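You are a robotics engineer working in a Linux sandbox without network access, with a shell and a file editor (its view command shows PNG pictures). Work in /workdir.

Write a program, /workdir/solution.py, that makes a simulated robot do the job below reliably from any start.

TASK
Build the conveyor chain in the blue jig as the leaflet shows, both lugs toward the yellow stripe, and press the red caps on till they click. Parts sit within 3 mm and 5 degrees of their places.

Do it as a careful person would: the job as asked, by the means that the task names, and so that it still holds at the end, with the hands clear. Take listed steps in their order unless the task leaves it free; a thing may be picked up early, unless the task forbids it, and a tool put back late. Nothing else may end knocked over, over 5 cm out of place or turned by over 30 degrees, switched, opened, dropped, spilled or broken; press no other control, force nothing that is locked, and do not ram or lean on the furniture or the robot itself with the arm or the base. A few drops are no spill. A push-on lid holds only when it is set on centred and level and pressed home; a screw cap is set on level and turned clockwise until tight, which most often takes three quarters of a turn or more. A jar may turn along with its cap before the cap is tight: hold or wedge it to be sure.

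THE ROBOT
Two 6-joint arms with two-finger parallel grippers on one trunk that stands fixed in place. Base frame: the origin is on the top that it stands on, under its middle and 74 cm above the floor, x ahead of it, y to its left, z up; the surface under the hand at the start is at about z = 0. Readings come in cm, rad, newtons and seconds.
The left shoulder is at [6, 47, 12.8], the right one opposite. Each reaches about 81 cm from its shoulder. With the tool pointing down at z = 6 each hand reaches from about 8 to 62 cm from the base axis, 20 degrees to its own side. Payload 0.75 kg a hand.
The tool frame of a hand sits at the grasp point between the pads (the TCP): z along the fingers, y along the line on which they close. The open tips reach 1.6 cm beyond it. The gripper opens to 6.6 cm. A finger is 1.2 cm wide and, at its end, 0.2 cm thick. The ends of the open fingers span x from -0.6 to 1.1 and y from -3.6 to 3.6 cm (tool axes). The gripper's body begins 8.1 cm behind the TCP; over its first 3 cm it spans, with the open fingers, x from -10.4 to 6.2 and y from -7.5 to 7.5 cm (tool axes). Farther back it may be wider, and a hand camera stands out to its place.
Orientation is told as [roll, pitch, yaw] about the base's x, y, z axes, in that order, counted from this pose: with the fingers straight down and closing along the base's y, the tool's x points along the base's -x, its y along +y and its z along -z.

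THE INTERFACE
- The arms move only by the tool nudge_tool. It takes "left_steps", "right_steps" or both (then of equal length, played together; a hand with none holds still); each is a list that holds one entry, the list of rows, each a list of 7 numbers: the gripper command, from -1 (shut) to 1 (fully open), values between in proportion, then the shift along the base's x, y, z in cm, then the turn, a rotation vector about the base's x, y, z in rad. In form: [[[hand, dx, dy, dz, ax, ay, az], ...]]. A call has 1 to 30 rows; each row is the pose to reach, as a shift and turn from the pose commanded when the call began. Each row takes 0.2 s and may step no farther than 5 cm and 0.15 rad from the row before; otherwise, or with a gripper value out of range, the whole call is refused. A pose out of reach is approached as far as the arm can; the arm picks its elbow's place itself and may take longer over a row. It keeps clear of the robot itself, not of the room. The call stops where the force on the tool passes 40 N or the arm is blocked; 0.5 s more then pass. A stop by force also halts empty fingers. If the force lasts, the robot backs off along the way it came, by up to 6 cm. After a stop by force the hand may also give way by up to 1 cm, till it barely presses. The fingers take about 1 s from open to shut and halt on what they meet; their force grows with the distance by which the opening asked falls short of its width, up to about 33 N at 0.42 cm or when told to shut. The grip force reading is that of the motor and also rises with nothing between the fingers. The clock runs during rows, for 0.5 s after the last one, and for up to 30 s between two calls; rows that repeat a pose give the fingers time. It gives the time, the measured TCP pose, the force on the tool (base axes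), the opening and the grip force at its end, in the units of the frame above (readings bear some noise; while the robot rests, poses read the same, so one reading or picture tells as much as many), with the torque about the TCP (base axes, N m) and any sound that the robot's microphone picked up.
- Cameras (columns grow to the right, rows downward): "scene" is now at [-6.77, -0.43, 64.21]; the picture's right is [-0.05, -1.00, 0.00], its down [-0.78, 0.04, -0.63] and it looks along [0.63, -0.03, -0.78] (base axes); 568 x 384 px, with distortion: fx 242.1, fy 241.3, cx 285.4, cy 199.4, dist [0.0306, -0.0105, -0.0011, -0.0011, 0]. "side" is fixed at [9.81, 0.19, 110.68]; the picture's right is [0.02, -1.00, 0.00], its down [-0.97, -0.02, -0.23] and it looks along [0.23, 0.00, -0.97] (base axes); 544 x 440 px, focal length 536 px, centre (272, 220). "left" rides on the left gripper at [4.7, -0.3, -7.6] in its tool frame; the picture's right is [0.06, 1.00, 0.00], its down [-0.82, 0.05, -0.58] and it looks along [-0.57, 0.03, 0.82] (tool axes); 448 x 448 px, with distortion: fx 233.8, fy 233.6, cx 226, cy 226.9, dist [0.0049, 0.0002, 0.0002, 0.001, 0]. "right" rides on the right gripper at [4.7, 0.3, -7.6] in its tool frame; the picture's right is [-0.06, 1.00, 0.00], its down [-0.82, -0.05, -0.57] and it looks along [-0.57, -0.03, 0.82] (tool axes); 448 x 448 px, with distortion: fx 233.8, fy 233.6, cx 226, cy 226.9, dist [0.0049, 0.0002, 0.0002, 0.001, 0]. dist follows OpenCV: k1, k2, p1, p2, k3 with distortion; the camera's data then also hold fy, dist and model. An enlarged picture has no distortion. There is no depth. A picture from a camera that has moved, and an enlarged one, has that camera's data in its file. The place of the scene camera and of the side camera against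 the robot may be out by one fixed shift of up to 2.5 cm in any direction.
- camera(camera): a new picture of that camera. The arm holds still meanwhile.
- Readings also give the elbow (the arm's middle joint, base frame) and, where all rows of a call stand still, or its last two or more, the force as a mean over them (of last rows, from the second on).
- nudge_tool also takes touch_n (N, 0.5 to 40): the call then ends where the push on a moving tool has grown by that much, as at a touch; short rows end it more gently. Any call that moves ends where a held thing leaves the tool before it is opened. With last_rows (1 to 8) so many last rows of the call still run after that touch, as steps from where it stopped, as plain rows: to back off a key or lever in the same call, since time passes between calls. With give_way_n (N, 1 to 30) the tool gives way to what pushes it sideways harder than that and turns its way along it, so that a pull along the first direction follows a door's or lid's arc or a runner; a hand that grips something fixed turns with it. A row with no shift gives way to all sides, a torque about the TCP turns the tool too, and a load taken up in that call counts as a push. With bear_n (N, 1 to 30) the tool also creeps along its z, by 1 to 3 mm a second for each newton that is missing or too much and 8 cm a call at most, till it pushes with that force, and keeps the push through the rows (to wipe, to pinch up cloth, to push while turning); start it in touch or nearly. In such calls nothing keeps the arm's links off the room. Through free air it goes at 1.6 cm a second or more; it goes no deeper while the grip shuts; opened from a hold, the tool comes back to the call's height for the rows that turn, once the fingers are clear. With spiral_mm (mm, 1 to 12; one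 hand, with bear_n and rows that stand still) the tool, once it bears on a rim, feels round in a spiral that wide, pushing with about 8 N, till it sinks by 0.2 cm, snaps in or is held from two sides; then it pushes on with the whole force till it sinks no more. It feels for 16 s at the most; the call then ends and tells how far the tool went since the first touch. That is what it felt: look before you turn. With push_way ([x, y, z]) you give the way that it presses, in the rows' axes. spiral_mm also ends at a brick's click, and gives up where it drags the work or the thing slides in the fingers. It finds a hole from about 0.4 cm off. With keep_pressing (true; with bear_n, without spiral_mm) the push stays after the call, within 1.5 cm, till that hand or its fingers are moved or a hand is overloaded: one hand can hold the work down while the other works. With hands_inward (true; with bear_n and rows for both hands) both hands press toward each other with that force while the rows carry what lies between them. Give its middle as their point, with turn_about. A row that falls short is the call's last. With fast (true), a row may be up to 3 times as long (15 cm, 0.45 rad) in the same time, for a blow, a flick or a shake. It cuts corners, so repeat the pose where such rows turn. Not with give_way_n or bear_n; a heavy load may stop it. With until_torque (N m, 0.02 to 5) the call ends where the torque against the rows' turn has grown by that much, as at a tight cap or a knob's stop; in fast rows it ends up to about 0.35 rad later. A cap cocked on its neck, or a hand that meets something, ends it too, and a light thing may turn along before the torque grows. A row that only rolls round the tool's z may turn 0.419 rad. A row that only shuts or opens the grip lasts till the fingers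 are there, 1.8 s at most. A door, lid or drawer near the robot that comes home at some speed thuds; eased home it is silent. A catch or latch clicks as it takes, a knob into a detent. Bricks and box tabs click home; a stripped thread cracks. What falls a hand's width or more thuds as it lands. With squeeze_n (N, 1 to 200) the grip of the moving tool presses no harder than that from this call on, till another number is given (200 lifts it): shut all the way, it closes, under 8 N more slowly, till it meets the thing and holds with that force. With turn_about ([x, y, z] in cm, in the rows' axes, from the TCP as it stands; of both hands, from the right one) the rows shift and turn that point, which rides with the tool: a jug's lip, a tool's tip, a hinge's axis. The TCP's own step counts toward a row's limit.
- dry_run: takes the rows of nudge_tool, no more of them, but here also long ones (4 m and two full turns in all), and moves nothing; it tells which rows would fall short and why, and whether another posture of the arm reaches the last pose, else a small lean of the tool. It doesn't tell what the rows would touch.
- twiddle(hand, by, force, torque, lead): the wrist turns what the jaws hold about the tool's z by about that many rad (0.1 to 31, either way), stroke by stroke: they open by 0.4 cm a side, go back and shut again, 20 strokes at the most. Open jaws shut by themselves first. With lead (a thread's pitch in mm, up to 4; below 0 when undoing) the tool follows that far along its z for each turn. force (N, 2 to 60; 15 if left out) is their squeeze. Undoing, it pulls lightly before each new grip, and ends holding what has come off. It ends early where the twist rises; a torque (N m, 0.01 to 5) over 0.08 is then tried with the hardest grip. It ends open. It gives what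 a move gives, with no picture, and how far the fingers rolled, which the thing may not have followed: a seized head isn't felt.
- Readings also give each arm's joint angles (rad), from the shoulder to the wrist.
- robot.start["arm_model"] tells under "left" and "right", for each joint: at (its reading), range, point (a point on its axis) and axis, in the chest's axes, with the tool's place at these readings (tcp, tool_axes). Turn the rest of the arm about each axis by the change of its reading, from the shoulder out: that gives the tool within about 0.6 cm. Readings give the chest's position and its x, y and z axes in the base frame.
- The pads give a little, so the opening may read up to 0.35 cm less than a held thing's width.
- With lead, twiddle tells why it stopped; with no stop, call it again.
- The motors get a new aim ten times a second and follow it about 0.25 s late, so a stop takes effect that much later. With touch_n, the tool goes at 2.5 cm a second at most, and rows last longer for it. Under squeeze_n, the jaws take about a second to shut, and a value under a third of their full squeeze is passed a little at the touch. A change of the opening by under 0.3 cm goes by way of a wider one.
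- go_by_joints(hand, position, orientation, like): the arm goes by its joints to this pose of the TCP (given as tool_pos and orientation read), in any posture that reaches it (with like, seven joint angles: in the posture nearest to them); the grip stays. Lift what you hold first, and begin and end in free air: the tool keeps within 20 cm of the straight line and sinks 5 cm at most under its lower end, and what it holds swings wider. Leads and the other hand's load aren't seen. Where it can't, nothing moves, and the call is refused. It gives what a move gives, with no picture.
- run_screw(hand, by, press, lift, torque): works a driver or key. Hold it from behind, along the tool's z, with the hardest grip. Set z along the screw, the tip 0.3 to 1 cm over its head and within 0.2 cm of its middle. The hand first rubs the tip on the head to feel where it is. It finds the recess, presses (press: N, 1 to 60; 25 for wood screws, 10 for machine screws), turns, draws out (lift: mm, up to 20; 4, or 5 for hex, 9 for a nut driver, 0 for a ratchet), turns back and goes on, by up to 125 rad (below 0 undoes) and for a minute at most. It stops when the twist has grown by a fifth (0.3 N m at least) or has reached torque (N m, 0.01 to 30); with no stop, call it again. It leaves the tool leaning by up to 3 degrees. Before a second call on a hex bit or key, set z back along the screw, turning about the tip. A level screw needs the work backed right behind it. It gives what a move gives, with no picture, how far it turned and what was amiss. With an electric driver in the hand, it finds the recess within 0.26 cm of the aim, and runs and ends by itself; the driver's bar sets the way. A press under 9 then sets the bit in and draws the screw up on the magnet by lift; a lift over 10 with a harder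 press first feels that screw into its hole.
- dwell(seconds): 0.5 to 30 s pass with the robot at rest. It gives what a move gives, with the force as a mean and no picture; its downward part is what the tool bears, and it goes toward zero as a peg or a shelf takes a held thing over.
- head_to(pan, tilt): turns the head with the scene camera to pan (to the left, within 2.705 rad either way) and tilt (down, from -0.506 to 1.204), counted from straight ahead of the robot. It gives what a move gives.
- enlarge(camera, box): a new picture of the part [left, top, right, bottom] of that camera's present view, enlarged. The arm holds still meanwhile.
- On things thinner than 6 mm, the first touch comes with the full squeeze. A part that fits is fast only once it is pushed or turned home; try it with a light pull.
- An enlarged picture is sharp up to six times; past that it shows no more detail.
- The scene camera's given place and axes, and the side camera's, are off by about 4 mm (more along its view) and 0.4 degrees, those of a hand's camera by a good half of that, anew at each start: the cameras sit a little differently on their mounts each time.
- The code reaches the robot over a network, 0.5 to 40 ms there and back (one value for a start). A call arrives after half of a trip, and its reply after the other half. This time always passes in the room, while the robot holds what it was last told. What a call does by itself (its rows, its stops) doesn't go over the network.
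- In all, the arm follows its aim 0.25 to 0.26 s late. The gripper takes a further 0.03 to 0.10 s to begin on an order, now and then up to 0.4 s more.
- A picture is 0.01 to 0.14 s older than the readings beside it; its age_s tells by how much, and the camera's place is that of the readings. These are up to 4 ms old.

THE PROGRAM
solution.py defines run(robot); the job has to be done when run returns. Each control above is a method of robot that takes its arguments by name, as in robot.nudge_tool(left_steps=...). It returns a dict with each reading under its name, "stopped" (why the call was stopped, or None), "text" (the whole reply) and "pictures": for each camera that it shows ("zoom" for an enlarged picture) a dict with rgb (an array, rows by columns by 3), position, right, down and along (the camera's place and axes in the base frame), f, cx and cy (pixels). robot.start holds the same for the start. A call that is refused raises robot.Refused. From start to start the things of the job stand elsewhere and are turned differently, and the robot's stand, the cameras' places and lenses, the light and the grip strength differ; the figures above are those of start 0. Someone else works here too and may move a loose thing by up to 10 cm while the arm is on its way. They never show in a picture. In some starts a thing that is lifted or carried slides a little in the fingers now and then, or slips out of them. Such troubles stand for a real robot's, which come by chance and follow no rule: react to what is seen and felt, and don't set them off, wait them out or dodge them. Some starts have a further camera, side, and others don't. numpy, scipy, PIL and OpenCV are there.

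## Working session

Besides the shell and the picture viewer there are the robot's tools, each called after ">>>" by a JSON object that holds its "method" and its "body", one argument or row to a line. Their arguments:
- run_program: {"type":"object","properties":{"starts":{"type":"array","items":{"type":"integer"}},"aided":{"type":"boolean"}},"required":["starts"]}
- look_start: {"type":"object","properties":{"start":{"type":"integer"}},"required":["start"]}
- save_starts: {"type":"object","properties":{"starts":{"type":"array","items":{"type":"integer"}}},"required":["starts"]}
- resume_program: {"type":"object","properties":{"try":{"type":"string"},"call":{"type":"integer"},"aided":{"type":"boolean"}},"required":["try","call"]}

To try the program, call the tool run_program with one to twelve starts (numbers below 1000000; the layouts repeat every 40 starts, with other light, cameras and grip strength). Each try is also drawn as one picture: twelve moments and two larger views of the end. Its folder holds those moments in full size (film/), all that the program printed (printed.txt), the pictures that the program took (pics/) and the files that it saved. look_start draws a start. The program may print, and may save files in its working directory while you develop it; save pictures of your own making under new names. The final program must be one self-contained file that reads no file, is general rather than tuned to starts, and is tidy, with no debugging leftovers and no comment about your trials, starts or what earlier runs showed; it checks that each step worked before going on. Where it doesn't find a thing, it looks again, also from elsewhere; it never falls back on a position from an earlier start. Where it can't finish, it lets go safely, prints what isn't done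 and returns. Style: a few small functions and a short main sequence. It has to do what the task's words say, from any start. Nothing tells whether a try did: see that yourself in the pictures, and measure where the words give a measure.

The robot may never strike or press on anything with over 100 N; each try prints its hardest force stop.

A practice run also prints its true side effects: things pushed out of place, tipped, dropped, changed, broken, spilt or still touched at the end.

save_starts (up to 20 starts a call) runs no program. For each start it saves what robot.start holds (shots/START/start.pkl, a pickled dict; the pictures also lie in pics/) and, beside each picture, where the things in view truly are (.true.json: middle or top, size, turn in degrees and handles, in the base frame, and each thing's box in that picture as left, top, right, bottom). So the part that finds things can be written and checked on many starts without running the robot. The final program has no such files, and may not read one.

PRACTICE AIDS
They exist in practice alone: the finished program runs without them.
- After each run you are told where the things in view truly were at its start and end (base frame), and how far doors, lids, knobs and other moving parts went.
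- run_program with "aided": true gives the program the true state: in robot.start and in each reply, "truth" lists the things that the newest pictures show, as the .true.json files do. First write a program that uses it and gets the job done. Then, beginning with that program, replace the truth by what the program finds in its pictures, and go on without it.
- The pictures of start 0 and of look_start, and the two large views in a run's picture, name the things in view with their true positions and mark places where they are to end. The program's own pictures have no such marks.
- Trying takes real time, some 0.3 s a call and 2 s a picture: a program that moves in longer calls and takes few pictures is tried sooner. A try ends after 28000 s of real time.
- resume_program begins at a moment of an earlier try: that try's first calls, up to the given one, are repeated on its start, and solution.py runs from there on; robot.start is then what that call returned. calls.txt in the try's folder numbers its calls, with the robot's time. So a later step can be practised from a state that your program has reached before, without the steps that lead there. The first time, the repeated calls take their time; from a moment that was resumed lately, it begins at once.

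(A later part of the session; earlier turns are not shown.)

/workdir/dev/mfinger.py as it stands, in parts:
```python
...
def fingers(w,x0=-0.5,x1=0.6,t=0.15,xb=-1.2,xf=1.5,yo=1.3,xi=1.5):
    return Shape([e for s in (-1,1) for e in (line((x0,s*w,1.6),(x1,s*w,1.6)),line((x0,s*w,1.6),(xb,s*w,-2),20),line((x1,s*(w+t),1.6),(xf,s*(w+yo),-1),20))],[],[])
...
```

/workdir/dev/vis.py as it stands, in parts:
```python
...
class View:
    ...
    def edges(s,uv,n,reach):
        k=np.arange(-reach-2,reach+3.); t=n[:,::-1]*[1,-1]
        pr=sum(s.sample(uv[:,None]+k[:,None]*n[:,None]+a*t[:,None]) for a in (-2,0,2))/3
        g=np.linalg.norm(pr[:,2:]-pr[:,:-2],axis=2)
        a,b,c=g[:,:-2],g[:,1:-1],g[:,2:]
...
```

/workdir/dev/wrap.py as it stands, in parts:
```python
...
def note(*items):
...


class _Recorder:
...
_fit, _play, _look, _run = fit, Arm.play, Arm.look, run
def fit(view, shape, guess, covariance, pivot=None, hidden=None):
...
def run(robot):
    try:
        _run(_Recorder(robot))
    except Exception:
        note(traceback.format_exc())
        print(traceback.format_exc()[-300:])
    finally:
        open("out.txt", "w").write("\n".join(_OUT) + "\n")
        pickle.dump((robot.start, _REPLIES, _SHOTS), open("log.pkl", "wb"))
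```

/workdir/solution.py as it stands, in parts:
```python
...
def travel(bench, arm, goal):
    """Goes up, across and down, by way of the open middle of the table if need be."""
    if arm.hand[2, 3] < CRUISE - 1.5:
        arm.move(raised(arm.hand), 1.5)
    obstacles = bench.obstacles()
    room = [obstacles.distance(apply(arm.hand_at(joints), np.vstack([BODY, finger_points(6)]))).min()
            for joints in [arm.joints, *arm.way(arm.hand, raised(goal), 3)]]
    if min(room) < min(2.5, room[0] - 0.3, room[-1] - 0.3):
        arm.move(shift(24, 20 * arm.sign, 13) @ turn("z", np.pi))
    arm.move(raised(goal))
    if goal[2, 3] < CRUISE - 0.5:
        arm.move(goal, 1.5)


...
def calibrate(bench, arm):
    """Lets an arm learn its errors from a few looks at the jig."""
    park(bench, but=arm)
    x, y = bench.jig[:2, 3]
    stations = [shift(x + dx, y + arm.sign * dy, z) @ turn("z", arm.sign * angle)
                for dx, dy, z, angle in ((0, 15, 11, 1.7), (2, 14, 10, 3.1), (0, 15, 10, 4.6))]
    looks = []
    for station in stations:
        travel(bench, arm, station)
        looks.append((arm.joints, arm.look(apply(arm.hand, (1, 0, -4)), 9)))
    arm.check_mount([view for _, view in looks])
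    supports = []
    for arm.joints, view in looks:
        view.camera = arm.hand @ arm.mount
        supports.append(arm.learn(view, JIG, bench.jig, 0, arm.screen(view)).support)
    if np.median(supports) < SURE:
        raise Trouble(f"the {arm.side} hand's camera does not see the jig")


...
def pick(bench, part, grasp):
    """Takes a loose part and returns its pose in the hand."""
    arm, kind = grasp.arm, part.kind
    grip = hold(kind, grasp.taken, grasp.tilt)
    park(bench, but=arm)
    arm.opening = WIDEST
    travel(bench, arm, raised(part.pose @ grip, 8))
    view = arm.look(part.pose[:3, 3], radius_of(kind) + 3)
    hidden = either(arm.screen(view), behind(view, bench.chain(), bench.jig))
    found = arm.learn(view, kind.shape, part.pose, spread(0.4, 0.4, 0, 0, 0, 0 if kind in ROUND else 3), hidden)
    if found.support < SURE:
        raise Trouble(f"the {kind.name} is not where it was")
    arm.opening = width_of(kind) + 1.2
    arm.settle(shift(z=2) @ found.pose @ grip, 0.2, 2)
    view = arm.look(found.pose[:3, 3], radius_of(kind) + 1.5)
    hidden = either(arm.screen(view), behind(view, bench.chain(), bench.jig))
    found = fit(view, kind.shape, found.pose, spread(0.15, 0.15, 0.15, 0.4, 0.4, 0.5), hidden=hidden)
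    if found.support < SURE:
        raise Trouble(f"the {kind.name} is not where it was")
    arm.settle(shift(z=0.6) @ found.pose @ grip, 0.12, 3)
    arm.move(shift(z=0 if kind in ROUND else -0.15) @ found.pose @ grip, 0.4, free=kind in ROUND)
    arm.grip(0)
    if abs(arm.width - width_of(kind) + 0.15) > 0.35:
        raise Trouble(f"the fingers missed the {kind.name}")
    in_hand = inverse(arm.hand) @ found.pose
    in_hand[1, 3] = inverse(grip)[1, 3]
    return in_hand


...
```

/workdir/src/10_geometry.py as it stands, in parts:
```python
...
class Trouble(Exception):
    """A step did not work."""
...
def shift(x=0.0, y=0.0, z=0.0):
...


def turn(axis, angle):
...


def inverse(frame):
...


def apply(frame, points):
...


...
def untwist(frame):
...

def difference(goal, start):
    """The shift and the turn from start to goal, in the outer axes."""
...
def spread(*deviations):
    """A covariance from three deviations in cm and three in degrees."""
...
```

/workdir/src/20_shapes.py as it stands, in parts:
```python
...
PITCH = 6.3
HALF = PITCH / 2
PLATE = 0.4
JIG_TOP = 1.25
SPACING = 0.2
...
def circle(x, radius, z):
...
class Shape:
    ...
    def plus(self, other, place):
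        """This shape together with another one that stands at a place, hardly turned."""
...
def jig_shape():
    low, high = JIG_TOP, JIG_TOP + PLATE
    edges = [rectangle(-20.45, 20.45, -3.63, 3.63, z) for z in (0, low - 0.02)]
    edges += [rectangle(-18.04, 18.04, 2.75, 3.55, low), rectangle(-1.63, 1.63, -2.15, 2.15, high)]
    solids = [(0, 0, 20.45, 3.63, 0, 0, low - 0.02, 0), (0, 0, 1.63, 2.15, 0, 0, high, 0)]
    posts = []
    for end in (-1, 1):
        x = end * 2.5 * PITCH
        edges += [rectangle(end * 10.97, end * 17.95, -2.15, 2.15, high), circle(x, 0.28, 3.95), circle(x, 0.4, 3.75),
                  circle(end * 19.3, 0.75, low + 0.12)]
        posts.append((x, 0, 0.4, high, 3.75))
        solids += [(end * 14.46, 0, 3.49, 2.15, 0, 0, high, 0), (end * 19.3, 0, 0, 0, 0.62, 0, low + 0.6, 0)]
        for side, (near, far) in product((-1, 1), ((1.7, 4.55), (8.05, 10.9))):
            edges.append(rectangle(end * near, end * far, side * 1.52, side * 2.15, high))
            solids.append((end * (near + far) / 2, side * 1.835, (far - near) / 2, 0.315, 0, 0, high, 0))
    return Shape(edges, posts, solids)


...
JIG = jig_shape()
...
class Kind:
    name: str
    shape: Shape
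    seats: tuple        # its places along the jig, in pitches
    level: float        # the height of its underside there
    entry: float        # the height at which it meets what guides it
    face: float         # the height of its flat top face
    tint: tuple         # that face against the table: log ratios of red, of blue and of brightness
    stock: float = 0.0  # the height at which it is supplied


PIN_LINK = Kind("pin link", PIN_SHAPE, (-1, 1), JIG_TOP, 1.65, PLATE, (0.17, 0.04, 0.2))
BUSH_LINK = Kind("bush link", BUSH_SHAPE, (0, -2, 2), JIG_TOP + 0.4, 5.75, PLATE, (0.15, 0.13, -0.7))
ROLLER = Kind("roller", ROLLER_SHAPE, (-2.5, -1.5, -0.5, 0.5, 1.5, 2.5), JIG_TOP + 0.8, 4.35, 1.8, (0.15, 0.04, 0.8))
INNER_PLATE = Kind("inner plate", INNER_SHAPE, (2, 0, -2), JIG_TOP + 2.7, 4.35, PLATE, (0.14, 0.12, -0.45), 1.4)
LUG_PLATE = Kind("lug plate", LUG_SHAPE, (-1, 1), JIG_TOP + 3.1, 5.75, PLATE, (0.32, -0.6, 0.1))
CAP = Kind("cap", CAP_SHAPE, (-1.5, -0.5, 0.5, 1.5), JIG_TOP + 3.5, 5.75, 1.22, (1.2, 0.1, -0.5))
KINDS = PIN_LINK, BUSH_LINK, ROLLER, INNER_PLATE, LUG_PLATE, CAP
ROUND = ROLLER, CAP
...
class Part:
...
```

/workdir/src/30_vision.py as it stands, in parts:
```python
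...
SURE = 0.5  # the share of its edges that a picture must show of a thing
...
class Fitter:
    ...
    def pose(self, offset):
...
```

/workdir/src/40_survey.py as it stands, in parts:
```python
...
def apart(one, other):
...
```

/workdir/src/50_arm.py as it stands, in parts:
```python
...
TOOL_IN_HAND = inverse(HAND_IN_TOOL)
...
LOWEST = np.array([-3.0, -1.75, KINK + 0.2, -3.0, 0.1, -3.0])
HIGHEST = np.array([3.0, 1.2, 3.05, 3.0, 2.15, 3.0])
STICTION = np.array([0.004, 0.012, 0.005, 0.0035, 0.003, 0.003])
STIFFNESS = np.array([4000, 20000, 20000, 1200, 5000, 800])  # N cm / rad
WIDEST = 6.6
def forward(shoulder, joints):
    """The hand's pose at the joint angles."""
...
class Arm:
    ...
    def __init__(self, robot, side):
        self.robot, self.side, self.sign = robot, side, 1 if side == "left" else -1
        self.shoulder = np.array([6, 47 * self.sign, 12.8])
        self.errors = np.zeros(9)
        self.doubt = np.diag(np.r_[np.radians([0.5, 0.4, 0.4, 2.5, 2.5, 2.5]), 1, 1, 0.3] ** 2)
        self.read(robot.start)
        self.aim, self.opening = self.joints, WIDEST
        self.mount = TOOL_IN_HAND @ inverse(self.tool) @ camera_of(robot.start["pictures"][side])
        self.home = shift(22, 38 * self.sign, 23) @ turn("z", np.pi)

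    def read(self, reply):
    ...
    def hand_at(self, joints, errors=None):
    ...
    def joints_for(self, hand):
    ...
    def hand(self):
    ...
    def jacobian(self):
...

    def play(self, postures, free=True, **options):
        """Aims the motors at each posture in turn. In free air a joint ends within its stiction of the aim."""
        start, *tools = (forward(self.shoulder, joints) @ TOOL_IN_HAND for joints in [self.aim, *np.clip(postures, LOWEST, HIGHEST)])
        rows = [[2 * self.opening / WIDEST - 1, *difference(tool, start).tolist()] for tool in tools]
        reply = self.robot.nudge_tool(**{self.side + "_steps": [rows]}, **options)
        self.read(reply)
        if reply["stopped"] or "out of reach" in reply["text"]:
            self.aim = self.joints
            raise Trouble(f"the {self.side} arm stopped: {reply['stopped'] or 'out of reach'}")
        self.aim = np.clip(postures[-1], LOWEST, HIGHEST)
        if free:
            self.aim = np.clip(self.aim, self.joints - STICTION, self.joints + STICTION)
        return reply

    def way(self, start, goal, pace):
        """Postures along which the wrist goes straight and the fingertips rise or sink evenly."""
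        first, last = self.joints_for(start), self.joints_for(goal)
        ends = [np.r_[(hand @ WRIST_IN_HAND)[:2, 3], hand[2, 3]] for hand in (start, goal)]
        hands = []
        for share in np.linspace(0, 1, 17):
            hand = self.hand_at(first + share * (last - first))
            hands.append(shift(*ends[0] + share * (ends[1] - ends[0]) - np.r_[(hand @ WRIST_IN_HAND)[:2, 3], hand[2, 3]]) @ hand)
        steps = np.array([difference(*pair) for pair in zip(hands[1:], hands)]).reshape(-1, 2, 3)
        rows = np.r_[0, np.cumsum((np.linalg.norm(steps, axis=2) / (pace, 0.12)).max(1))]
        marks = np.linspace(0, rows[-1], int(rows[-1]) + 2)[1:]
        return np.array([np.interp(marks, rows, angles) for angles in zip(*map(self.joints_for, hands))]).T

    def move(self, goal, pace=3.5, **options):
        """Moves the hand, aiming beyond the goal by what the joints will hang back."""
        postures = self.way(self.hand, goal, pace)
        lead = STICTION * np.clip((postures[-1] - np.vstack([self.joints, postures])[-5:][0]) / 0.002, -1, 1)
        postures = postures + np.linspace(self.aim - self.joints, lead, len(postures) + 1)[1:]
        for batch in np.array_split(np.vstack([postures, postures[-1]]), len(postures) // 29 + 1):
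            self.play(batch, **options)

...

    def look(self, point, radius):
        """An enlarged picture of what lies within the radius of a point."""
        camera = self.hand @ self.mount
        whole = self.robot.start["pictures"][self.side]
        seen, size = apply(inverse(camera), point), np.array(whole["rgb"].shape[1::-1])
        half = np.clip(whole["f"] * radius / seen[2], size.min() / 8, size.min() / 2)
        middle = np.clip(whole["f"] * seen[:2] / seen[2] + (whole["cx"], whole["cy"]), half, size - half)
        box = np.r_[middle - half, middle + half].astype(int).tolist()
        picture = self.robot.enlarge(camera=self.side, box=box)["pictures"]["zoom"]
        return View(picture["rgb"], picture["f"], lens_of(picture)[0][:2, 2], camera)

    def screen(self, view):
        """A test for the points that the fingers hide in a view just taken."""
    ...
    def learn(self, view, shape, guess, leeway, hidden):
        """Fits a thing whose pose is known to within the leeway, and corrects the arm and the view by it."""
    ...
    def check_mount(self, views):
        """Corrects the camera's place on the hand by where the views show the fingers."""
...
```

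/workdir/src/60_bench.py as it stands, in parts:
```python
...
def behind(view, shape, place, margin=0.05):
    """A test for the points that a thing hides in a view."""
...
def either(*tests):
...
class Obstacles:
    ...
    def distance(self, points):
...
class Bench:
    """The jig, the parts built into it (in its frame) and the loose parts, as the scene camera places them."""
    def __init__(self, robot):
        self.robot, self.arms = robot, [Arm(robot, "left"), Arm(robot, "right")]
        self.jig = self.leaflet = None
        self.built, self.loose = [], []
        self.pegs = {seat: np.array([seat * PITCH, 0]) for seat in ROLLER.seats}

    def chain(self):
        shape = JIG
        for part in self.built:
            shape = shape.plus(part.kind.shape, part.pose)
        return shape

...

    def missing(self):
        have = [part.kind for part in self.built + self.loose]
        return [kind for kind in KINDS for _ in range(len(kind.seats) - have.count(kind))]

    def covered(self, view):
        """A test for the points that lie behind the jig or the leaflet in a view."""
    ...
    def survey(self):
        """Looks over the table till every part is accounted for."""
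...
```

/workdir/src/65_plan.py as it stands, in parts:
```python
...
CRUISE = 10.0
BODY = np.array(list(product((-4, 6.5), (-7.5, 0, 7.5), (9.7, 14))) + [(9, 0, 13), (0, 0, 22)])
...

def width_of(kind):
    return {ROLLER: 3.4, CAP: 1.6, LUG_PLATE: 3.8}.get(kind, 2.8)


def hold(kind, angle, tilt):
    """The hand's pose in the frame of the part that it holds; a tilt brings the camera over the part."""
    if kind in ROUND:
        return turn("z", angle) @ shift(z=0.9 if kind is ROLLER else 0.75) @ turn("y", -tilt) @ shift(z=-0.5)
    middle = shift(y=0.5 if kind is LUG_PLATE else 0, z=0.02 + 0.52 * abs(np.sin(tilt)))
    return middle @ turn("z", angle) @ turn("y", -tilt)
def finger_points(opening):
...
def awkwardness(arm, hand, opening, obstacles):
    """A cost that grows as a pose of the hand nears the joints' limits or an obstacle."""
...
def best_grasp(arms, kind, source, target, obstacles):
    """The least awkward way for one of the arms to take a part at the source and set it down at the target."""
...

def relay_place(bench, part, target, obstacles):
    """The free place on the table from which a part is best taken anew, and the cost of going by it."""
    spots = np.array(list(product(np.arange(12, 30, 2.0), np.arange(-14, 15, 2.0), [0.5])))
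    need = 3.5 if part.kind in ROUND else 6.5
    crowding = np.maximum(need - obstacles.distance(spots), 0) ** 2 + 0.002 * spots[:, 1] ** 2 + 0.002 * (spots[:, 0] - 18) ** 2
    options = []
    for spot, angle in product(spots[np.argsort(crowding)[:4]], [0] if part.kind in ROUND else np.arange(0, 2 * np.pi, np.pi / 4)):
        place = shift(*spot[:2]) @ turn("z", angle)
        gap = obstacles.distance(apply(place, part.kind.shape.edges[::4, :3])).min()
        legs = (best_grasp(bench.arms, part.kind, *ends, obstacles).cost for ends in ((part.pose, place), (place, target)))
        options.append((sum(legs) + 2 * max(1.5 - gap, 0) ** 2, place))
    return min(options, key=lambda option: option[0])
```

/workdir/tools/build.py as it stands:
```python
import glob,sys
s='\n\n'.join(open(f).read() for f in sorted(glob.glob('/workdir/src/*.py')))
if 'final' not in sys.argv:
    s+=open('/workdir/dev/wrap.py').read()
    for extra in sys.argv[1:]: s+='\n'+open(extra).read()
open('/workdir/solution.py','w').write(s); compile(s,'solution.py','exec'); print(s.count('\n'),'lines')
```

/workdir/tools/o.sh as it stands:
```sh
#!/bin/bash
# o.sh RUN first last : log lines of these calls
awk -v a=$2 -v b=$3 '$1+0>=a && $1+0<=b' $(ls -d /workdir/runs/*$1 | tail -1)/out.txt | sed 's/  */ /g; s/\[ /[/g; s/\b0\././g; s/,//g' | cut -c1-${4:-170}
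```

View /workdir/view/a.png

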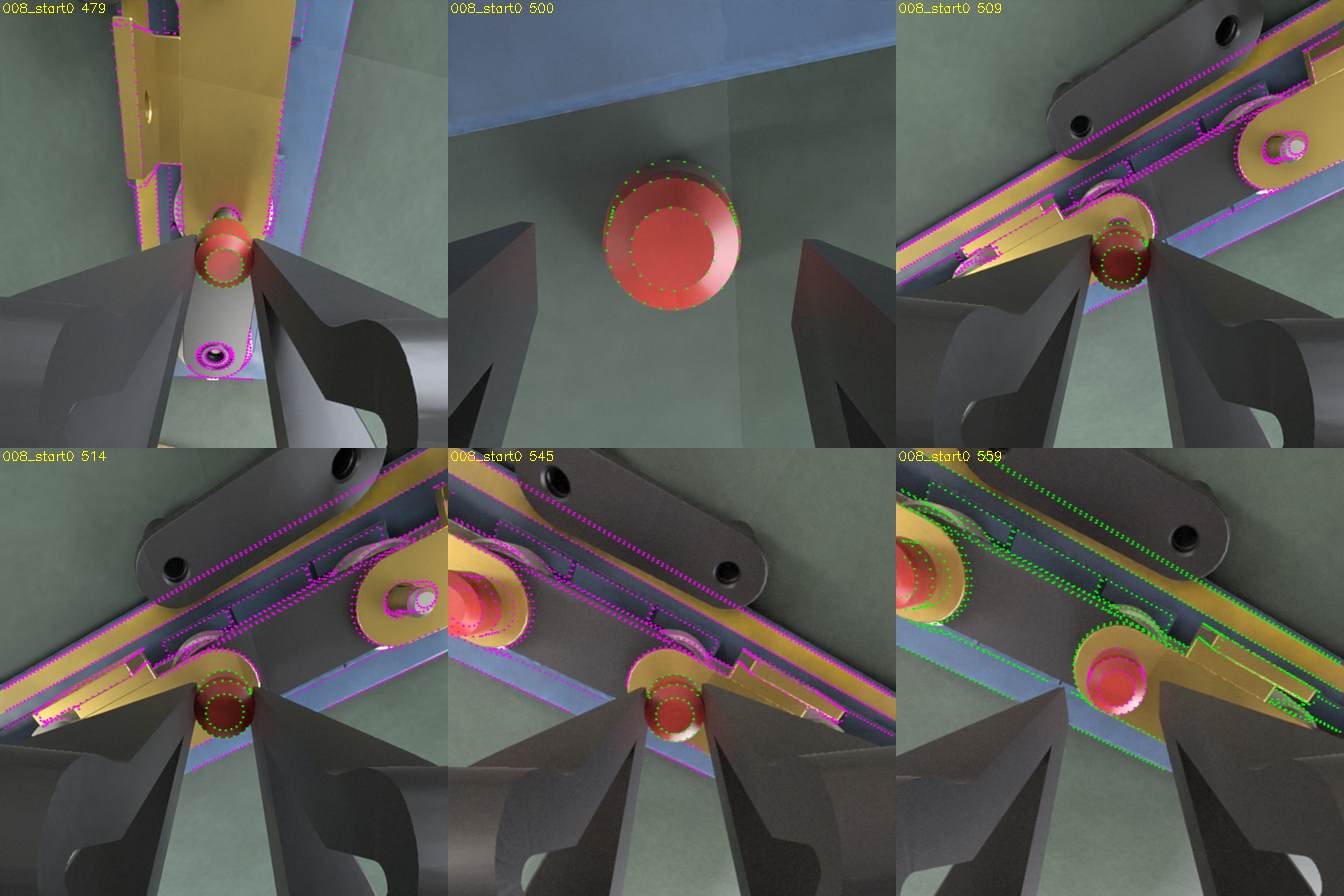

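```bash
cd /workdir && python - <<'E'
import pickle
start,R,S=pickle.load(open('runs/008_start0/log.pkl','rb'))
print([(i+1,r['heard']) for i,(n,o,r) in enumerate(R) if r.get('heard')])
print({k for n,o,r in R for k in r})
E
python - <<'E'
import re
p='/workdir/src/20_shapes.py'; s=open(p).read()
s=s.replace("JIG_TOP = 1.25","JIG_TOP = 1.5")
s=s.replace("for z in (0, low - 0.02)]","for z in (0.25, low - 0.02)]")
s=s.replace("circle(x, 0.28, 3.95), circle(x, 0.4, 3.75)","circle(x, 0.28, 4.2), circle(x, 0.4, 4.0)").replace("posts.append((x, 0, 0.4, high, 3.75))","posts.append((x, 0, 0.4, high, 4.0))")
s=s.replace("""    entry: float        # the height at which it meets what guides it
""","""    depth: float        # how far it slides down there, from the top of what guides it
""")
s=s.replace("JIG_TOP, 1.65,","JIG_TOP, 0.4,").replace("JIG_TOP + 0.4, 5.75","JIG_TOP + 0.4, 4.1").replace("JIG_TOP + 0.8, 4.35","JIG_TOP + 0.8, 2.3").replace("JIG_TOP + 2.7, 4.35","JIG_TOP + 2.7, 0.4").replace("JIG_TOP + 3.1, 5.75","JIG_TOP + 3.1, 1.4").replace("JIG_TOP + 3.5, 5.75","JIG_TOP + 3.8, 0.7")
s=s.replace("BUSH_SHAPE, (0, -2, 2)","BUSH_SHAPE, (2, -2, 0)")
open(p,'w').write(s)

p='/workdir/src/50_arm.py'; s=open(p).read()
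s=s.replace("STICTION = np.array([0.004, 0.012, 0.005, 0.0035, 0.003, 0.003])","STICTION = np.array([0.005, 0.014, 0.005, 0.001, 0.0005, 0.003])")
s=s.replace("""        self.aim, self.opening = self.joints, WIDEST
""","""        self.sag = np.array([0, 0.014, 0.008, 0, 0, 0])
        self.aim, self.opening = self.joints - self.sag, WIDEST
        self.load, self.snapped = None, False
""")
a=s.index("    def play("); b=s.index("    def way(")
s=s[:a]+'''    def steps(self, start, aims):
        """The tool's shifts and turns from one aim of the motors to others."""
        first, *tools = (forward(self.shoulder, joints) @ TOOL_IN_HAND for joints in [start, *aims])
        return np.array([difference(tool, first) for tool in tools])

    def play(self, postures):
        """Drives the arm through the postures, and checks that it was not stopped and has kept its load."""
        aims = [self.aim]
        for aim in np.clip(np.array(postures) - self.sag, LOWEST, HIGHEST):
            sizes = np.linalg.norm(self.steps(aims[-1], [aim]).reshape(2, 3), axis=1) / (4.5, 0.14)
            aims += list(np.linspace(aims[-1], aim, int(sizes.max()) + 2)[1:])
        for batch in np.array_split(aims[1:], len(aims) // 31 + 1):
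            rows = np.insert(self.steps(self.aim, batch), 0, 2 * self.opening / WIDEST - 1, axis=1)
            reply = self.robot.nudge_tool(**{self.side + "_steps": [rows.tolist()]})
            self.read(reply)
            self.snapped |= "snap" in str(reply.get("heard"))
            self.aim = self.joints if reply["stopped"] else batch[-1]
            if self.load and self.width < width_of(self.load.kind) - 0.6:
                name, self.load = self.load.kind.name, None
                raise Trouble(f"the {name} slipped out of the fingers")
            if reply["stopped"]:
                raise Trouble(f"the {self.side} arm was stopped: {reply['stopped']}")
            if "out of reach" in reply["text"]:
                self.aim = self.joints - self.sag
                break

'''+s[b:]
a=s.index("    def move("); b=s.index("    def look(")
s=s[:a]+'''    def move(self, goal, pace=3.5):
        """Moves the hand, aiming ahead of each joint by what it will hang back."""
        postures = self.way(self.hand, goal, pace)
        leads = STICTION * np.clip(np.diff([self.joints, *postures], axis=0) * len(postures) / 0.003, -1, 1)
        self.play([self.joints + leads[0], *postures + leads, postures[-1] + leads[-1]])

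    def settle(self, goal, within, tries=4):
        """Comes down onto a pose in free air, each joint from a known side, and corrects the aim till it is met."""
        target = self.joints_for(goal)
        rise = self.joints_for(shift(z=0.4) @ goal) - target
        side = np.copysign(1, rise)
        start, end = target + rise + side * (STICTION + 0.005), target - side * STICTION
        for _ in range(tries):
            self.play([start, *np.linspace(start, end, 3), end])
            self.sag = np.clip(self.sag + self.joints - target, -0.05, 0.05)
            miss = difference(goal, self.hand)
            if np.hypot(*miss[:2]) < within and abs(miss[2]) < 2 * within and np.linalg.norm(miss[3:]) < within / 5:
                return
        if np.linalg.norm(miss[:3]) > within + 0.5:
            raise Trouble(f"the {self.side} hand does not get to its place")

    def lower(self, goal):
        """Sinks by short steps, which press only lightly, and tells how far above the goal the hand came to rest."""
        while True:
            wanted = max((self.hand - goal)[2, 3] - 0.9, -0.35)
            self.move(shift(z=wanted) @ goal, 0.4)
            height = (self.hand - goal)[2, 3]
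            if height > wanted + 0.35 or wanted < -0.1:
                return height

    def press(self, forces):
        """Pushes straight down with each force in turn, till something snaps."""
        rest, give = self.joints, -self.jacobian()[2] / STIFFNESS
        for force in forces:
            if not self.snapped:
                self.play([rest + give * (force - 3), rest + give * force, rest + give * force])

    def grip(self, opening):
        """Eases off where the hand stands, and opens or shuts the fingers."""
        self.opening = opening
        self.play([self.joints] * 2)

    def release(self):
        self.grip(0)
        kind, self.load = self.load.kind, None
        self.grip(width_of(kind) + 1)
        self.move(shift(z=2.5) @ self.hand, 0.8)

'''+s[b:]
open(p,'w').write(s)
E
cat > src/70_task.py <<'E'
# ---------------------------------------------------------------- moving about

def raised(hand, height=CRUISE):
    return shift(z=max(0, height - hand[2, 3])) @ hand


def travel(bench, arm, goal):
    """Goes up, across and down, by way of the open middle of the table if need be."""
    for other in bench.arms:
        if other is not arm:
            park(bench, other)
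    if arm.hand[2, 3] < CRUISE - 1.5:
        arm.move(raised(arm.hand), 1.5)
    obstacles = bench.obstacles()
    room = [obstacles.distance(apply(arm.hand_at(joints), np.vstack([BODY, finger_points(6)]))).min()
            for joints in [arm.joints, *arm.way(arm.hand, raised(goal), 3)]]
    if min(room) < min(2.5, room[0] - 0.3, room[-1] - 0.3):
        arm.move(shift(24, 20 * arm.sign, 13) @ turn("z", np.pi))
    arm.move(raised(goal))
    if goal[2, 3] <= CRUISE:
        arm.settle(goal, 0.8)


def park(bench, arm):
    if np.linalg.norm(difference(arm.home, arm.hand)[:3]) > 6:
        travel(bench, arm, arm.home)


def calibrate(bench, arm):
    """Lets an arm learn its errors from a few looks at the jig."""
    x, y = bench.jig[:2, 3]
    looks = []
    for dx, dy, z, angle in (0, 15, 11, 1.7), (2, 14, 10, 3.1), (0, 15, 10, 4.6):
        travel(bench, arm, shift(x + dx, y + arm.sign * dy, z) @ turn("z", arm.sign * angle))
        looks.append((arm.joints, arm.look(apply(arm.hand, (1, 0, -4)), 9)))
    arm.check_mount([view for _, view in looks])
    supports = []
    for arm.joints, view in looks:
        view.camera = arm.hand @ arm.mount
        supports.append(arm.learn(view, JIG, bench.jig, 0, arm.screen(view)).support)
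    if np.median(supports) < SURE:
        raise Trouble(f"the {arm.side} hand's camera does not see the jig")


# ---------------------------------------------------------------- handling the parts

NEARLY = spread(0.15, 0.15, 0.15, 0.4, 0.4, 0.4)


def radius_of(kind):
    return {ROLLER: 1.7, CAP: 0.8}.get(kind, 4.55)


def seen(found, name):
    if found.support < SURE:
        raise Trouble(f"the {name} is not seen where it should be")
    return found.pose


def pick(bench, part, grasp):
    """Takes a loose part. The fingertips touch the table beside a flat one, so that they end flush with it."""
    arm, kind = grasp.arm, part.kind
    grip = hold(kind, grasp.taken, grasp.tilt)
    travel(bench, arm, shift(z=7) @ part.pose @ grip)
    view = arm.look(part.pose[:3, 3], radius_of(kind) + 3)
    leeway = spread(0.4, 0.4, 0, 0, 0, 0 if kind in ROUND else 3)
    place = seen(arm.learn(view, kind.shape, part.pose, leeway, either(arm.screen(view), bench.covered(view))), kind.name)
    arm.opening = width_of(kind) + 1.2
    arm.move(shift(z=2.5) @ place @ grip, 1.5)
    arm.settle(shift(z=2) @ place @ grip, 0.3)
    view = arm.look(place[:3, 3], radius_of(kind) + 1.5)
    place = seen(fit(view, kind.shape, place, NEARLY, hidden=either(arm.screen(view), bench.covered(view))), kind.name)
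    arm.settle(shift(z=0.6) @ place @ grip, 0.12)
    arm.move(shift(z=0 if kind in ROUND else -0.2) @ place @ grip, 0.4)
    note('PICK', kind.name, untwist(inverse(place @ grip) @ arm.hand) * [1, 1, 1, 57, 57, 57])
    arm.grip(0)
    if abs(arm.width - width_of(kind) + 0.15) > 0.35:
        arm.grip(width_of(kind) + 1.2)
        raise Trouble(f"the fingers missed the {kind.name}")
    bench.loose.remove(part)
    arm.load = Part(kind, inverse(arm.hand) @ place)
    arm.load.pose[1, 3] = inverse(grip)[1, 3]


def see_load(arm, view):
    """Finds how the held part lies in the fingers now."""
    load = arm.load
    found = fit(view, load.kind.shape, arm.hand @ load.pose, spread(0.25, 0.08, 0.2, 1, 3, 1.5), arm.hand, arm.screen(view))
    load.pose = inverse(arm.hand) @ seen(found, f"held {load.kind.name}")


def put_down(bench, arm, place):
    """Lays the held part on the table."""
    load, goal = arm.load, place @ inverse(arm.load.pose)
    travel(bench, arm, shift(z=6) @ goal)
    arm.move(shift(z=1) @ goal, 1.5)
    arm.lower(shift(z=-0.5) @ goal)
    bench.loose.append(Part(load.kind, place))
    arm.release()


def align(bench, arm, place):
    """Brings the held part right above its place in the jig's frame, and returns the jig's pose as the hand sees it."""
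    chain, load, jig = bench.chain(), arm.load, None
    for _ in range(5):
        view = arm.look(apply(arm.hand, (0.7, 0, -0.5)), 6.5)
        see_load(arm, arm.look(arm.hand[:3, 3], 2.5) if load.kind is CAP else view)
        hidden = either(arm.screen(view), behind(view, load.kind.shape, arm.hand @ load.pose))
        jig = seen(arm.learn(view, chain, bench.jig, 0, hidden) if jig is None else fit(view, chain, jig, NEARLY, jig @ place, hidden), "jig")
        hover = jig @ shift(z=load.kind.depth + 0.4) @ place @ inverse(load.pose)
        miss = difference(hover, arm.hand)
        note('ALIGN', miss * [1, 1, 1, 57, 57, 57])
        miss = np.linalg.norm(miss * (1, 1, 0.3, 2, 2, HALF))
        if miss > 0.08:
            arm.settle(hover, 0.07)
        if miss < 0.2:
            return jig
    raise Trouble(f"the {load.kind.name} does not come to rest above its place")


def inspect(bench, arm, kind, place, jig):
    """The jig's pose, and in its frame the pose of a part just let go."""
    chain, view = bench.chain(), arm.look((jig @ place)[:3, 3], 7)
    hidden = either(arm.screen(view), behind(view, kind.shape, jig @ place))
    jig = seen(fit(view, chain, jig, NEARLY, jig @ place, hidden), "jig")
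    hidden = either(arm.screen(view), behind(view, chain, jig, -0.03))
    found = fit(view, kind.shape, jig @ place, spread(0.1, 0.1, 0.2, 1.5, 1.5, 1), hidden=hidden)
    note('SEATED', kind.name, place[0, 3] / PITCH, difference(inverse(jig) @ found.pose, place) * [1, 1, 1, 57, 57, 57], found.support)
    return jig, inverse(jig) @ seen(found, kind.name)


def tap(arm, top):
    """Presses a cap home with the shut fingertips."""
    goal = pose(top, arm.hand[:3, :3])
    arm.grip(0)
    arm.settle(shift(z=0.5) @ goal, 0.1)
    arm.lower(goal)
    arm.press((10, 16, 22, 27, 32))
    arm.grip(0)
    arm.move(shift(z=2) @ arm.hand, 0.8)
    arm.grip(3)


def insert(bench, arm, seat, turned):
    """Sets the held part into its place and checks that it sits there."""
    load, kind = arm.load, arm.load.kind
    place = bench.seat(kind, seat) @ turn("z", turned)
    travel(bench, arm, bench.jig @ raised(place, 8) @ inverse(load.pose))
    arm.snapped = False
    for _ in range(4):
        jig = align(bench, arm, place)
        height = arm.lower(jig @ place @ inverse(load.pose))
        note('REST', kind.name, difference(inverse(jig) @ arm.hand @ load.pose, place) * [1, 1, 1, 57, 57, 57])
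        if height < max(kind.depth / 2 + 0.05, kind.depth - 0.6):
            break
        arm.move(shift(z=kind.depth - height + 1) @ arm.hand, 0.5)
    else:
        raise Trouble(f"the {kind.name} does not go in")
    if kind is CAP:
        arm.press((10, 15, 20, 24))
    arm.release()
    jig, found = inspect(bench, arm, kind, place, jig)
    if kind is CAP and not arm.snapped:
        tap(arm, apply(jig @ found, (0, 0, 1.42)))
        jig, found = inspect(bench, arm, kind, place, jig)
    ends = np.array([(-HALF, 0, 0), (HALF, 0, 0)]) * (kind not in ROUND)
    if not arm.snapped and abs(apply(found, ends) - apply(place, ends)).max() > 0.25:
        bench.loose.append(Part(kind, bench.jig @ found))
    else:
        bench.build_in(kind, seat, found @ turn("z", -turned))


def install(bench, kind, seat):
    """Takes a part one step toward its seat: into the jig, or to where a hand can take it there."""
    parts = sorted((part for part in bench.loose if part.kind is kind), key=lambda part: (inverse(bench.jig) @ part.pose)[0, 3])
    if not parts:
        raise Trouble(f"no further {kind.name} is found")
    target = bench.jig @ bench.seat(kind, seat)
    part = min(parts, key=lambda part: apart(part, Part(kind, target)))
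    if apart(part, Part(kind, target)) > 2:
        part = parts[:1 + sum(other < seat for other in bench.open_seats(kind))][-1]
    obstacles = bench.obstacles(part)
    grasp = best_grasp(bench.arms, kind, part.pose, target, obstacles)
    cost, place = relay_place(bench, part, target, obstacles) if grasp.cost > 3 else (np.inf, None)
    note('PART', kind.name, seat, part.pose[:3, 3], grasp.arm.side, grasp.cost, np.degrees([grasp.tilt, grasp.taken, grasp.given]), cost)
    if min(cost, grasp.cost) > 40:
        raise Trouble(f"the {kind.name} is out of reach")
    if cost + 1 < grasp.cost:
        grasp = best_grasp(bench.arms, kind, part.pose, place, obstacles)
        pick(bench, part, grasp)
        put_down(bench, grasp.arm, place @ turn("z", grasp.given - grasp.taken))
    else:
        pick(bench, part, grasp)
        insert(bench, grasp.arm, seat, grasp.given - grasp.taken)


def clear_hands(bench):
    """Lays down what the hands hold and takes them out of the way."""
    for arm in bench.arms:
        if arm.load:
            put_down(bench, arm, free_place(bench, arm))
    for arm in sorted(bench.arms, key=lambda arm: arm.hand[2, 3]):
        park(bench, arm)


def complete(bench, kind, seat):
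    for _ in range(8):
        try:
            install(bench, kind, seat)
        except Trouble as trouble:
            print(f"Looking again: {trouble}.")
            note('TROUBLE', trouble)
            clear_hands(bench)
            bench.survey()
        if seat not in bench.open_seats(kind):
            return
    raise Trouble(f"a {kind.name} could not be put in")


def run(robot):
    bench = Bench(robot)
    try:
        for arm in bench.arms:
            arm.move(arm.home)
        bench.survey()
        for arm in bench.arms[::-1]:
            calibrate(bench, arm)
        for kind in KINDS:
            for seat in kind.seats:
                complete(bench, kind, seat)
    except Trouble as trouble:
        undone = ", ".join(f"{len(bench.open_seats(kind))} x {kind.name}" for kind in KINDS if bench.open_seats(kind))
        print(f"Not finished, as {trouble}. Still to put in: {undone}.")
    clear_hands(bench)
E
```

```text
[(483, 'snap'), (549, 'snap'), (581, 'snap')]
{'2.16 times; it has an f, cx and cy of its own', '1.48 times; it has an f, cx and cy of its own', '1.43 times; it has an f, cx and cy of its own', 'right_orientation', '3.61 times; it has an f, cx and cy of its own', '1.63 times; it has an f, cx and cy of its own', 'heard', 'taken', '1.83 times; it has an f, cx and cy of its own', 'left_ft_torque', 'right_joint angles', '1.64 times; it has an f, cx and cy of its own', '1.94 times; it has an f, cx and cy of its own', '4.00 times; it has an f, cx and cy of its own', 'left_grip_width', "left joints allow a turn about the tool's z of", '1.91 times; it has an f, cx and cy of its own', '1.50 times; it has an f, cx and cy of its own', 'right_ft_torque', '2.02 times; it has an f, cx and cy of its own', 'stopped', 'left_elbow', '1.79 times; it has an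 f, cx and cy of its own', 'left_mean force', '1.76 times; it has an f, cx and cy of its own', '2.17 times; it has an f, cx and cy of its own', 'chest axes', '1.96 times; it has an f, cx and cy of its own', 'left_joint angles', 'right_contact_force', '4.04 times; it has an f, cx and cy of its own', '4.05 times; it has an f, cx and cy of its own', '1.88 times; it has an f, cx and cy of its own', '2.07 times; it has an f, cx and cy of its own', '3.39 times; it has an f, cx and cy of its own', 'left_contact_force', 'head pan, tilt', '4.01 times; it has an f, cx and cy of its own', 'time', '3.70 times; it has an f, cx and cy of its own', 'text', '3.64 times; it has an f, cx and cy of its own', 'right_grip_width', 'pictures', 'right_tool_pos', '1.81 times; it has an f, cx and cy of its own', '1.46 times; it has an f, cx and cy of its own', '3.42 times; it has an f, cx and cy of its own', 'chest position', '4.02 times; it has an f, cx and cy of its own', '2.26 times; it has an f, cx and cy of its own', 'left_orientation', 'left_finger_force', '1.89 times; it has an f, cx and cy of its own', '1.55 times; it has an f, cx and cy of its own', '1.37 times; it has an f, cx and cy of its own', "right joints allow a turn about the tool's z of", 'right_elbow', 'right_mean force', '1.58 times; it has an f, cx and cy of its own', '1.47 times; it has an f, cx and cy of its own', '1.98 times; it has an f, cx and cy of its own', 'left_tool_pos', '1.36 times; it has an f, cx and cy of its own', '1.70 times; it has an f, cx and cy of its own', '3.50 times; it has an f, cx and cy of its own', '3.76 times; it has an f, cx and cy of its own', '2.08 times; it has an f, cx and cy of its own', '1.60 times; it has an f, cx and cy of its own', '1.85 times; it has an f, cx and cy of its own', '1.82 times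; it has an f, cx and cy of its own', '3.80 times; it has an f, cx and cy of its own', 'right_finger_force', '1.61 times; it has an f, cx and cy of its own', '1.67 times; it has an f, cx and cy of its own', '1.53 times; it has an f, cx and cy of its own', '1.97 times; it has an f, cx and cy of its own'}
```

```bash
cd /workdir && python - <<'E'
p='/workdir/src/60_bench.py'; s=open(p).read()
s=s.replace("""        self.built, self.loose = [], []
""","""        self.built, self.loose = [], []
""")
s=s.replace("""        for part in self.built:
            shape = shape.plus(part.kind.shape, part.pose)
""","""        for kind, seat in self.built:
            shape = shape.plus(kind.shape, self.seat(kind, seat))
""")
s=s.replace('''    def missing(self):
        have = [part.kind for part in self.built + self.loose]
        return [kind for kind in KINDS for _ in range(len(kind.seats) - have.count(kind))]
''','''    def build_in(self, kind, seat, found):
        """Notes that a part is in, and where the pins stand by its pose."""
        self.built.append((kind, seat))
        for end in (-0.5, 0.5):
            if kind is PIN_LINK:
                self.pegs[seat + end] = apply(found, (end * PITCH, 0, 0))[:2]
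            elif kind is BUSH_LINK and abs(seat + end) < 2:
                self.pegs[seat + end] = np.array([(seat + end) * PITCH, apply(found, (end * PITCH, 0, 0))[1]])
                self.pegs[seat + 3 * end][0] = (seat + 3 * end) * PITCH

    def open_seats(self, kind):
        return [seat for seat in kind.seats if (kind, seat) not in self.built]

    def missing(self):
        have = [part.kind for part in self.loose]
        return [kind for kind in KINDS for _ in range(len(self.open_seats(kind)) - have.count(kind))]
''')
open(p,'w').write(s)
p='/workdir/src/65_plan.py'; s=open(p).read()
s=s.replace('''def width_of(kind):
    return {ROLLER: 3.4, CAP: 1.6, LUG_PLATE: 3.8}.get(kind, 2.8)


''','')
a=s.index("def relay_place")
s=s[:a]+'''def free_places(kind, obstacles):
    """Places for a part on the table between the arms, each with a cost for being cramped."""
    spots = np.array(list(product(np.arange(12, 30, 2.0), np.arange(-14, 15, 2.0), [0.5])))
    need = 3.5 if kind in ROUND else 6.5
    crowding = np.maximum(need - obstacles.distance(spots), 0) ** 2 + 0.002 * spots[:, 1] ** 2 + 0.002 * (spots[:, 0] - 18) ** 2
    for spot, angle in product(spots[np.argsort(crowding)[:4]], [0] if kind in ROUND else np.arange(0, 2 * np.pi, np.pi / 4)):
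        place = shift(*spot[:2]) @ turn("z", angle)
        gap = obstacles.distance(apply(place, kind.shape.edges[::4, :3])).min()
        yield 2 * max(1.5 - gap, 0) ** 2, place


def relay_place(arms, part, target, obstacles):
    """The free place from which a part is best taken anew, and the cost of going by it."""
    return min(((cost + sum(best_grasp(arms, part.kind, *ends, obstacles).cost for ends in ((part.pose, place), (place, target))), place)
                for cost, place in free_places(part.kind, obstacles)), key=lambda option: option[0])


def resting_place(arm, obstacles):
    """The free place where an arm can best lay down the part that it holds."""
    load = arm.load
    turns = [turn("z", angle) for angle in np.arange(0, 2 * np.pi, np.pi / 4 if load.kind in ROUND else 7)]
    return min(((cost + awkwardness(arm, place @ turned @ inverse(load.pose), width_of(load.kind) + 1, obstacles), place @ turned)
                for (cost, place), turned in product(free_places(load.kind, obstacles), turns)), key=lambda option: option[0])[1]
'''
open(p,'w').write(s)
p='/workdir/src/20_shapes.py'; s=open(p).read()
s+='''

def width_of(kind):
    return {ROLLER: 3.4, CAP: 1.6, LUG_PLATE: 3.8}.get(kind, 2.8)


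def radius_of(kind):
    return {ROLLER: 1.7, CAP: 0.8}.get(kind, 4.55)
'''
open(p,'w').write(s)
p='/workdir/src/70_task.py'; s=open(p).read()
s=s.replace('''def radius_of(kind):
    return {ROLLER: 1.7, CAP: 0.8}.get(kind, 4.55)


''','')
s=s.replace("relay_place(bench, part","relay_place(bench.arms, part").replace("free_place(bench, arm)","resting_place(arm, bench.obstacles())")
open(p,'w').write(s)
p='/workdir/dev/wrap.py'; s=open(p).read()
s=s.replace("""def run(robot):
    try:
        _run(_Recorder(robot))""","""def print(*items):
    note("PRINT", *items)


def run(robot):
    try:
        _run(_Recorder(robot))
        sys.stdout.write(f"calls {len(_REPLIES)} troubles {sum('TROUBLE' in l for l in _OUT)} parts {sum('PART' in l for l in _OUT)} rests {sum('REST' in l for l in _OUT)} " + "".join(l for l in _OUT if 'Not fin' in l) + "\\n")""").replace("print(traceback.format_exc()[-300:])","sys.stdout.write(traceback.format_exc()[-300:])")
open(p,'w').write(s)
E
python tools/build.py; bash tools/o.sh 008_start0 481 483; bash tools/o.sh 008_start0 548 549; bash tools/o.sh 008_start0 580 581
```

```text
1210 lines
 481 l move 639.50 [36.26 13.63 6.59] [-.07 .02 -.12 .02 .1 -.11] w 1.56 F [.5 -.8 -2.6]
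 482 l move 640.90 [36.34 13.44 5.89] [.02 -.17 .13 -.52 -.1 .02] w 1.56 F [-.6 -.3 2.3]
 482 rel [-.02 .17 .63 .51 .11 .01]
 483 l move 642.20 [36.36 13.37 5.53] [.06 -.23 .67 -.58 -.27 . ] w 1.56 F [.9 -3.2 9.7] heard: snap
 483 rel [-.05 .24 .27 .58 .28 -.01]
 548 r move 728.40 [36.19 .74 5.77] [.04 .18 .2 .33 -.35 -.04] w 1.60 F [1.9 1.1 1.4]
 548 rel [.1 -.16 .7 -.48 . -.04]
 549 r move 729.70 [36.22 .76 5.42] [.09 .21 .75 .69 -.59 .05] w 1.60 F [1.3 1.3 9.4] heard: snap
 549 rel [.09 -.21 .35 -.9 -.08 .06]
 580 r insert 775.00 [35.87 -5.61 5.24] w 1.56 F [2.1 2.2 15.7]
 580 press 15 [. .14 .1 -.29 .11 -.18]
 581 r insert 776.10 [35.93 -5.68 5.12] w 1.56 F [2.3 1.7 19.8] heard: snap
 581 press 20 [-.07 .19 -.02 -.14 .04 -.3 ]
```

>>> {"method": "run_program", "body": {
  "starts": [1,3]
}}

```text
start 1: the program ran to its end; ended at 912 s after 604 calls; force stops 0; side effects: none; picture: runs/010_start1/film.png
truly, at the start (base frame, cm): pin link middle [15.3, 23.7, 2.3], turned 132.0 degrees; lug plate middle [28.2, -35.3, 1.4], turned -163.0 degrees; pin link middle [22.0, 7.1, 2.3], turned -6.0 degrees; lug plate middle [63.5, -34.5, 1.4], turned 42.0 degrees; bush link middle [42.8, 14.0, 1.4], turned -43.0 degrees; inner plate middle [39.3, 26.9, 1.6], turned -76.0 degrees; bush link middle [23.8, -2.0, 1.4], turned 137.0 degrees; inner plate middle [45.1, 28.2, 1.6], turned -79.0 degrees; bush link middle [44.1, -9.0, 1.4], turned 96.0 degrees; inner plate middle [50.9, 29.6, 1.6], turned -76.0 degrees; chain roller middle [23.6, -47.4, 0.9], turned 175.0 degrees; chain roller middle [15.6, -17.6, 0.9], turned -57.0 degrees; chain roller middle [30.3, -23.2, 0.9], turned 59.0 degrees; chain roller middle [50.9, -35.4, 0.9], turned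 -68.0 degrees; chain roller middle [23.4, -12.6, 0.9], turned -159.0 degrees; chain roller middle [38.1, -45.8, 0.9], turned 65.0 degrees
truly, at the end (base frame, cm): pin link middle [36.5, 0.3, 3.8], turned -90.0 degrees; lug plate middle [37.0, 0.3, 6.0], turned -90.0 degrees; pin link middle [36.5, -12.3, 3.8], turned 90.0 degrees; lug plate middle [37.0, -12.3, 6.0], turned -90.0 degrees; bush link middle [36.5, 6.6, 3.2], turned 91.0 degrees; inner plate middle [36.5, -18.6, 4.4], turned 90.0 degrees; bush link middle [36.5, -6.0, 3.3], turned -91.0 degrees; inner plate middle [36.5, -6.0, 4.4], turned 89.0 degrees; bush link middle [36.5, -18.6, 3.2], turned -90.0 degrees; inner plate middle [36.5, 6.6, 4.4], turned -89.0 degrees; chain roller middle [36.4, -21.7, 3.2], turned -155.0 degrees; chain roller middle [36.6, 3.5, 3.2], turned -180.0 degrees; chain roller middle [36.5, -2.9, 3.2], turned -106.0 degrees; chain roller middle [36.4, -9.2, 3.2], turned -67.0 degrees; chain roller middle [36.5, 9.8, 3.2], turned -98.0 degrees; chain roller middle [36.4, -15.4, 3.2], turned 95.0 degrees
calls 604 troubles 1 parts 22 rests 20

start 3: the program ran to its end; ended at 752 s after 545 calls; force stops 0; side effects: none; picture: runs/010_start3/film.png
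truly, at the start (base frame, cm): pin link middle [33.6, -7.7, 2.3], turned 105.0 degrees; lug plate middle [14.6, -29.9, 1.4], turned -79.0 degrees; pin link middle [12.8, 9.9, 2.3], turned -82.0 degrees; lug plate middle [28.9, -37.5, 1.4], turned -48.0 degrees; bush link middle [34.7, 13.2, 1.4], turned 66.0 degrees; inner plate middle [15.6, 30.6, 1.6], turned -86.0 degrees; bush link middle [16.0, -11.7, 1.4], turned 115.0 degrees; inner plate middle [21.6, 31.0, 1.6], turned -89.0 degrees; bush link middle [50.7, -28.4, 1.4], turned -173.0 degrees; inner plate middle [27.6, 31.3, 1.6], turned -86.0 degrees; chain roller middle [40.5, -8.4, 0.9], turned -76.0 degrees; chain roller middle [37.8, -29.7, 0.9], turned -111.0 degrees; chain roller middle [39.8, -19.9, 0.9], turned 68.0 degrees; chain roller middle [-0.9, -23.8, 0.9], turned -78.0 degrees; chain roller middle [6.0, -18.6, 0.9], turned 163.0 degrees; chain roller middle [31.4, -18.0, 0.9], turned -52.0 degrees
truly, at the end (base frame, cm): pin link middle [26.5, -2.2, 3.8], turned 91.0 degrees; lug plate middle [14.6, -29.9, 1.4], turned -79.0 degrees; pin link middle [26.5, 10.4, 3.8], turned 89.0 degrees; lug plate middle [28.9, -37.5, 1.4], turned -48.0 degrees; bush link middle [26.5, 16.6, 3.2], turned 91.0 degrees; inner plate middle [26.6, -8.6, 4.4], turned 90.0 degrees; bush link middle [26.4, 4.1, 3.3], turned -90.0 degrees; inner plate middle [26.4, 4.1, 4.4], turned 90.0 degrees; bush link middle [26.6, -8.6, 3.2], turned -90.0 degrees; inner plate middle [26.5, 16.7, 4.4], turned -89.0 degrees; chain roller middle [26.5, 19.8, 3.2], turned 135.0 degrees; chain roller middle [26.5, -11.7, 3.2], turned -125.0 degrees; chain roller middle [26.4, 0.9, 3.2], turned 129.0 degrees; chain roller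 middle [26.6, -5.4, 3.2], turned -7.0 degrees; chain roller middle [26.4, 7.2, 3.2], turned -77.0 degrees; chain roller middle [26.6, 13.5, 3.2], turned 71.0 degrees
calls 545 troubles 8 parts 22 rests 14  545 PRINT Not finished, as a lug plate could not be put in. Still to put in: 2 x lug plate, 4 x cap.
```

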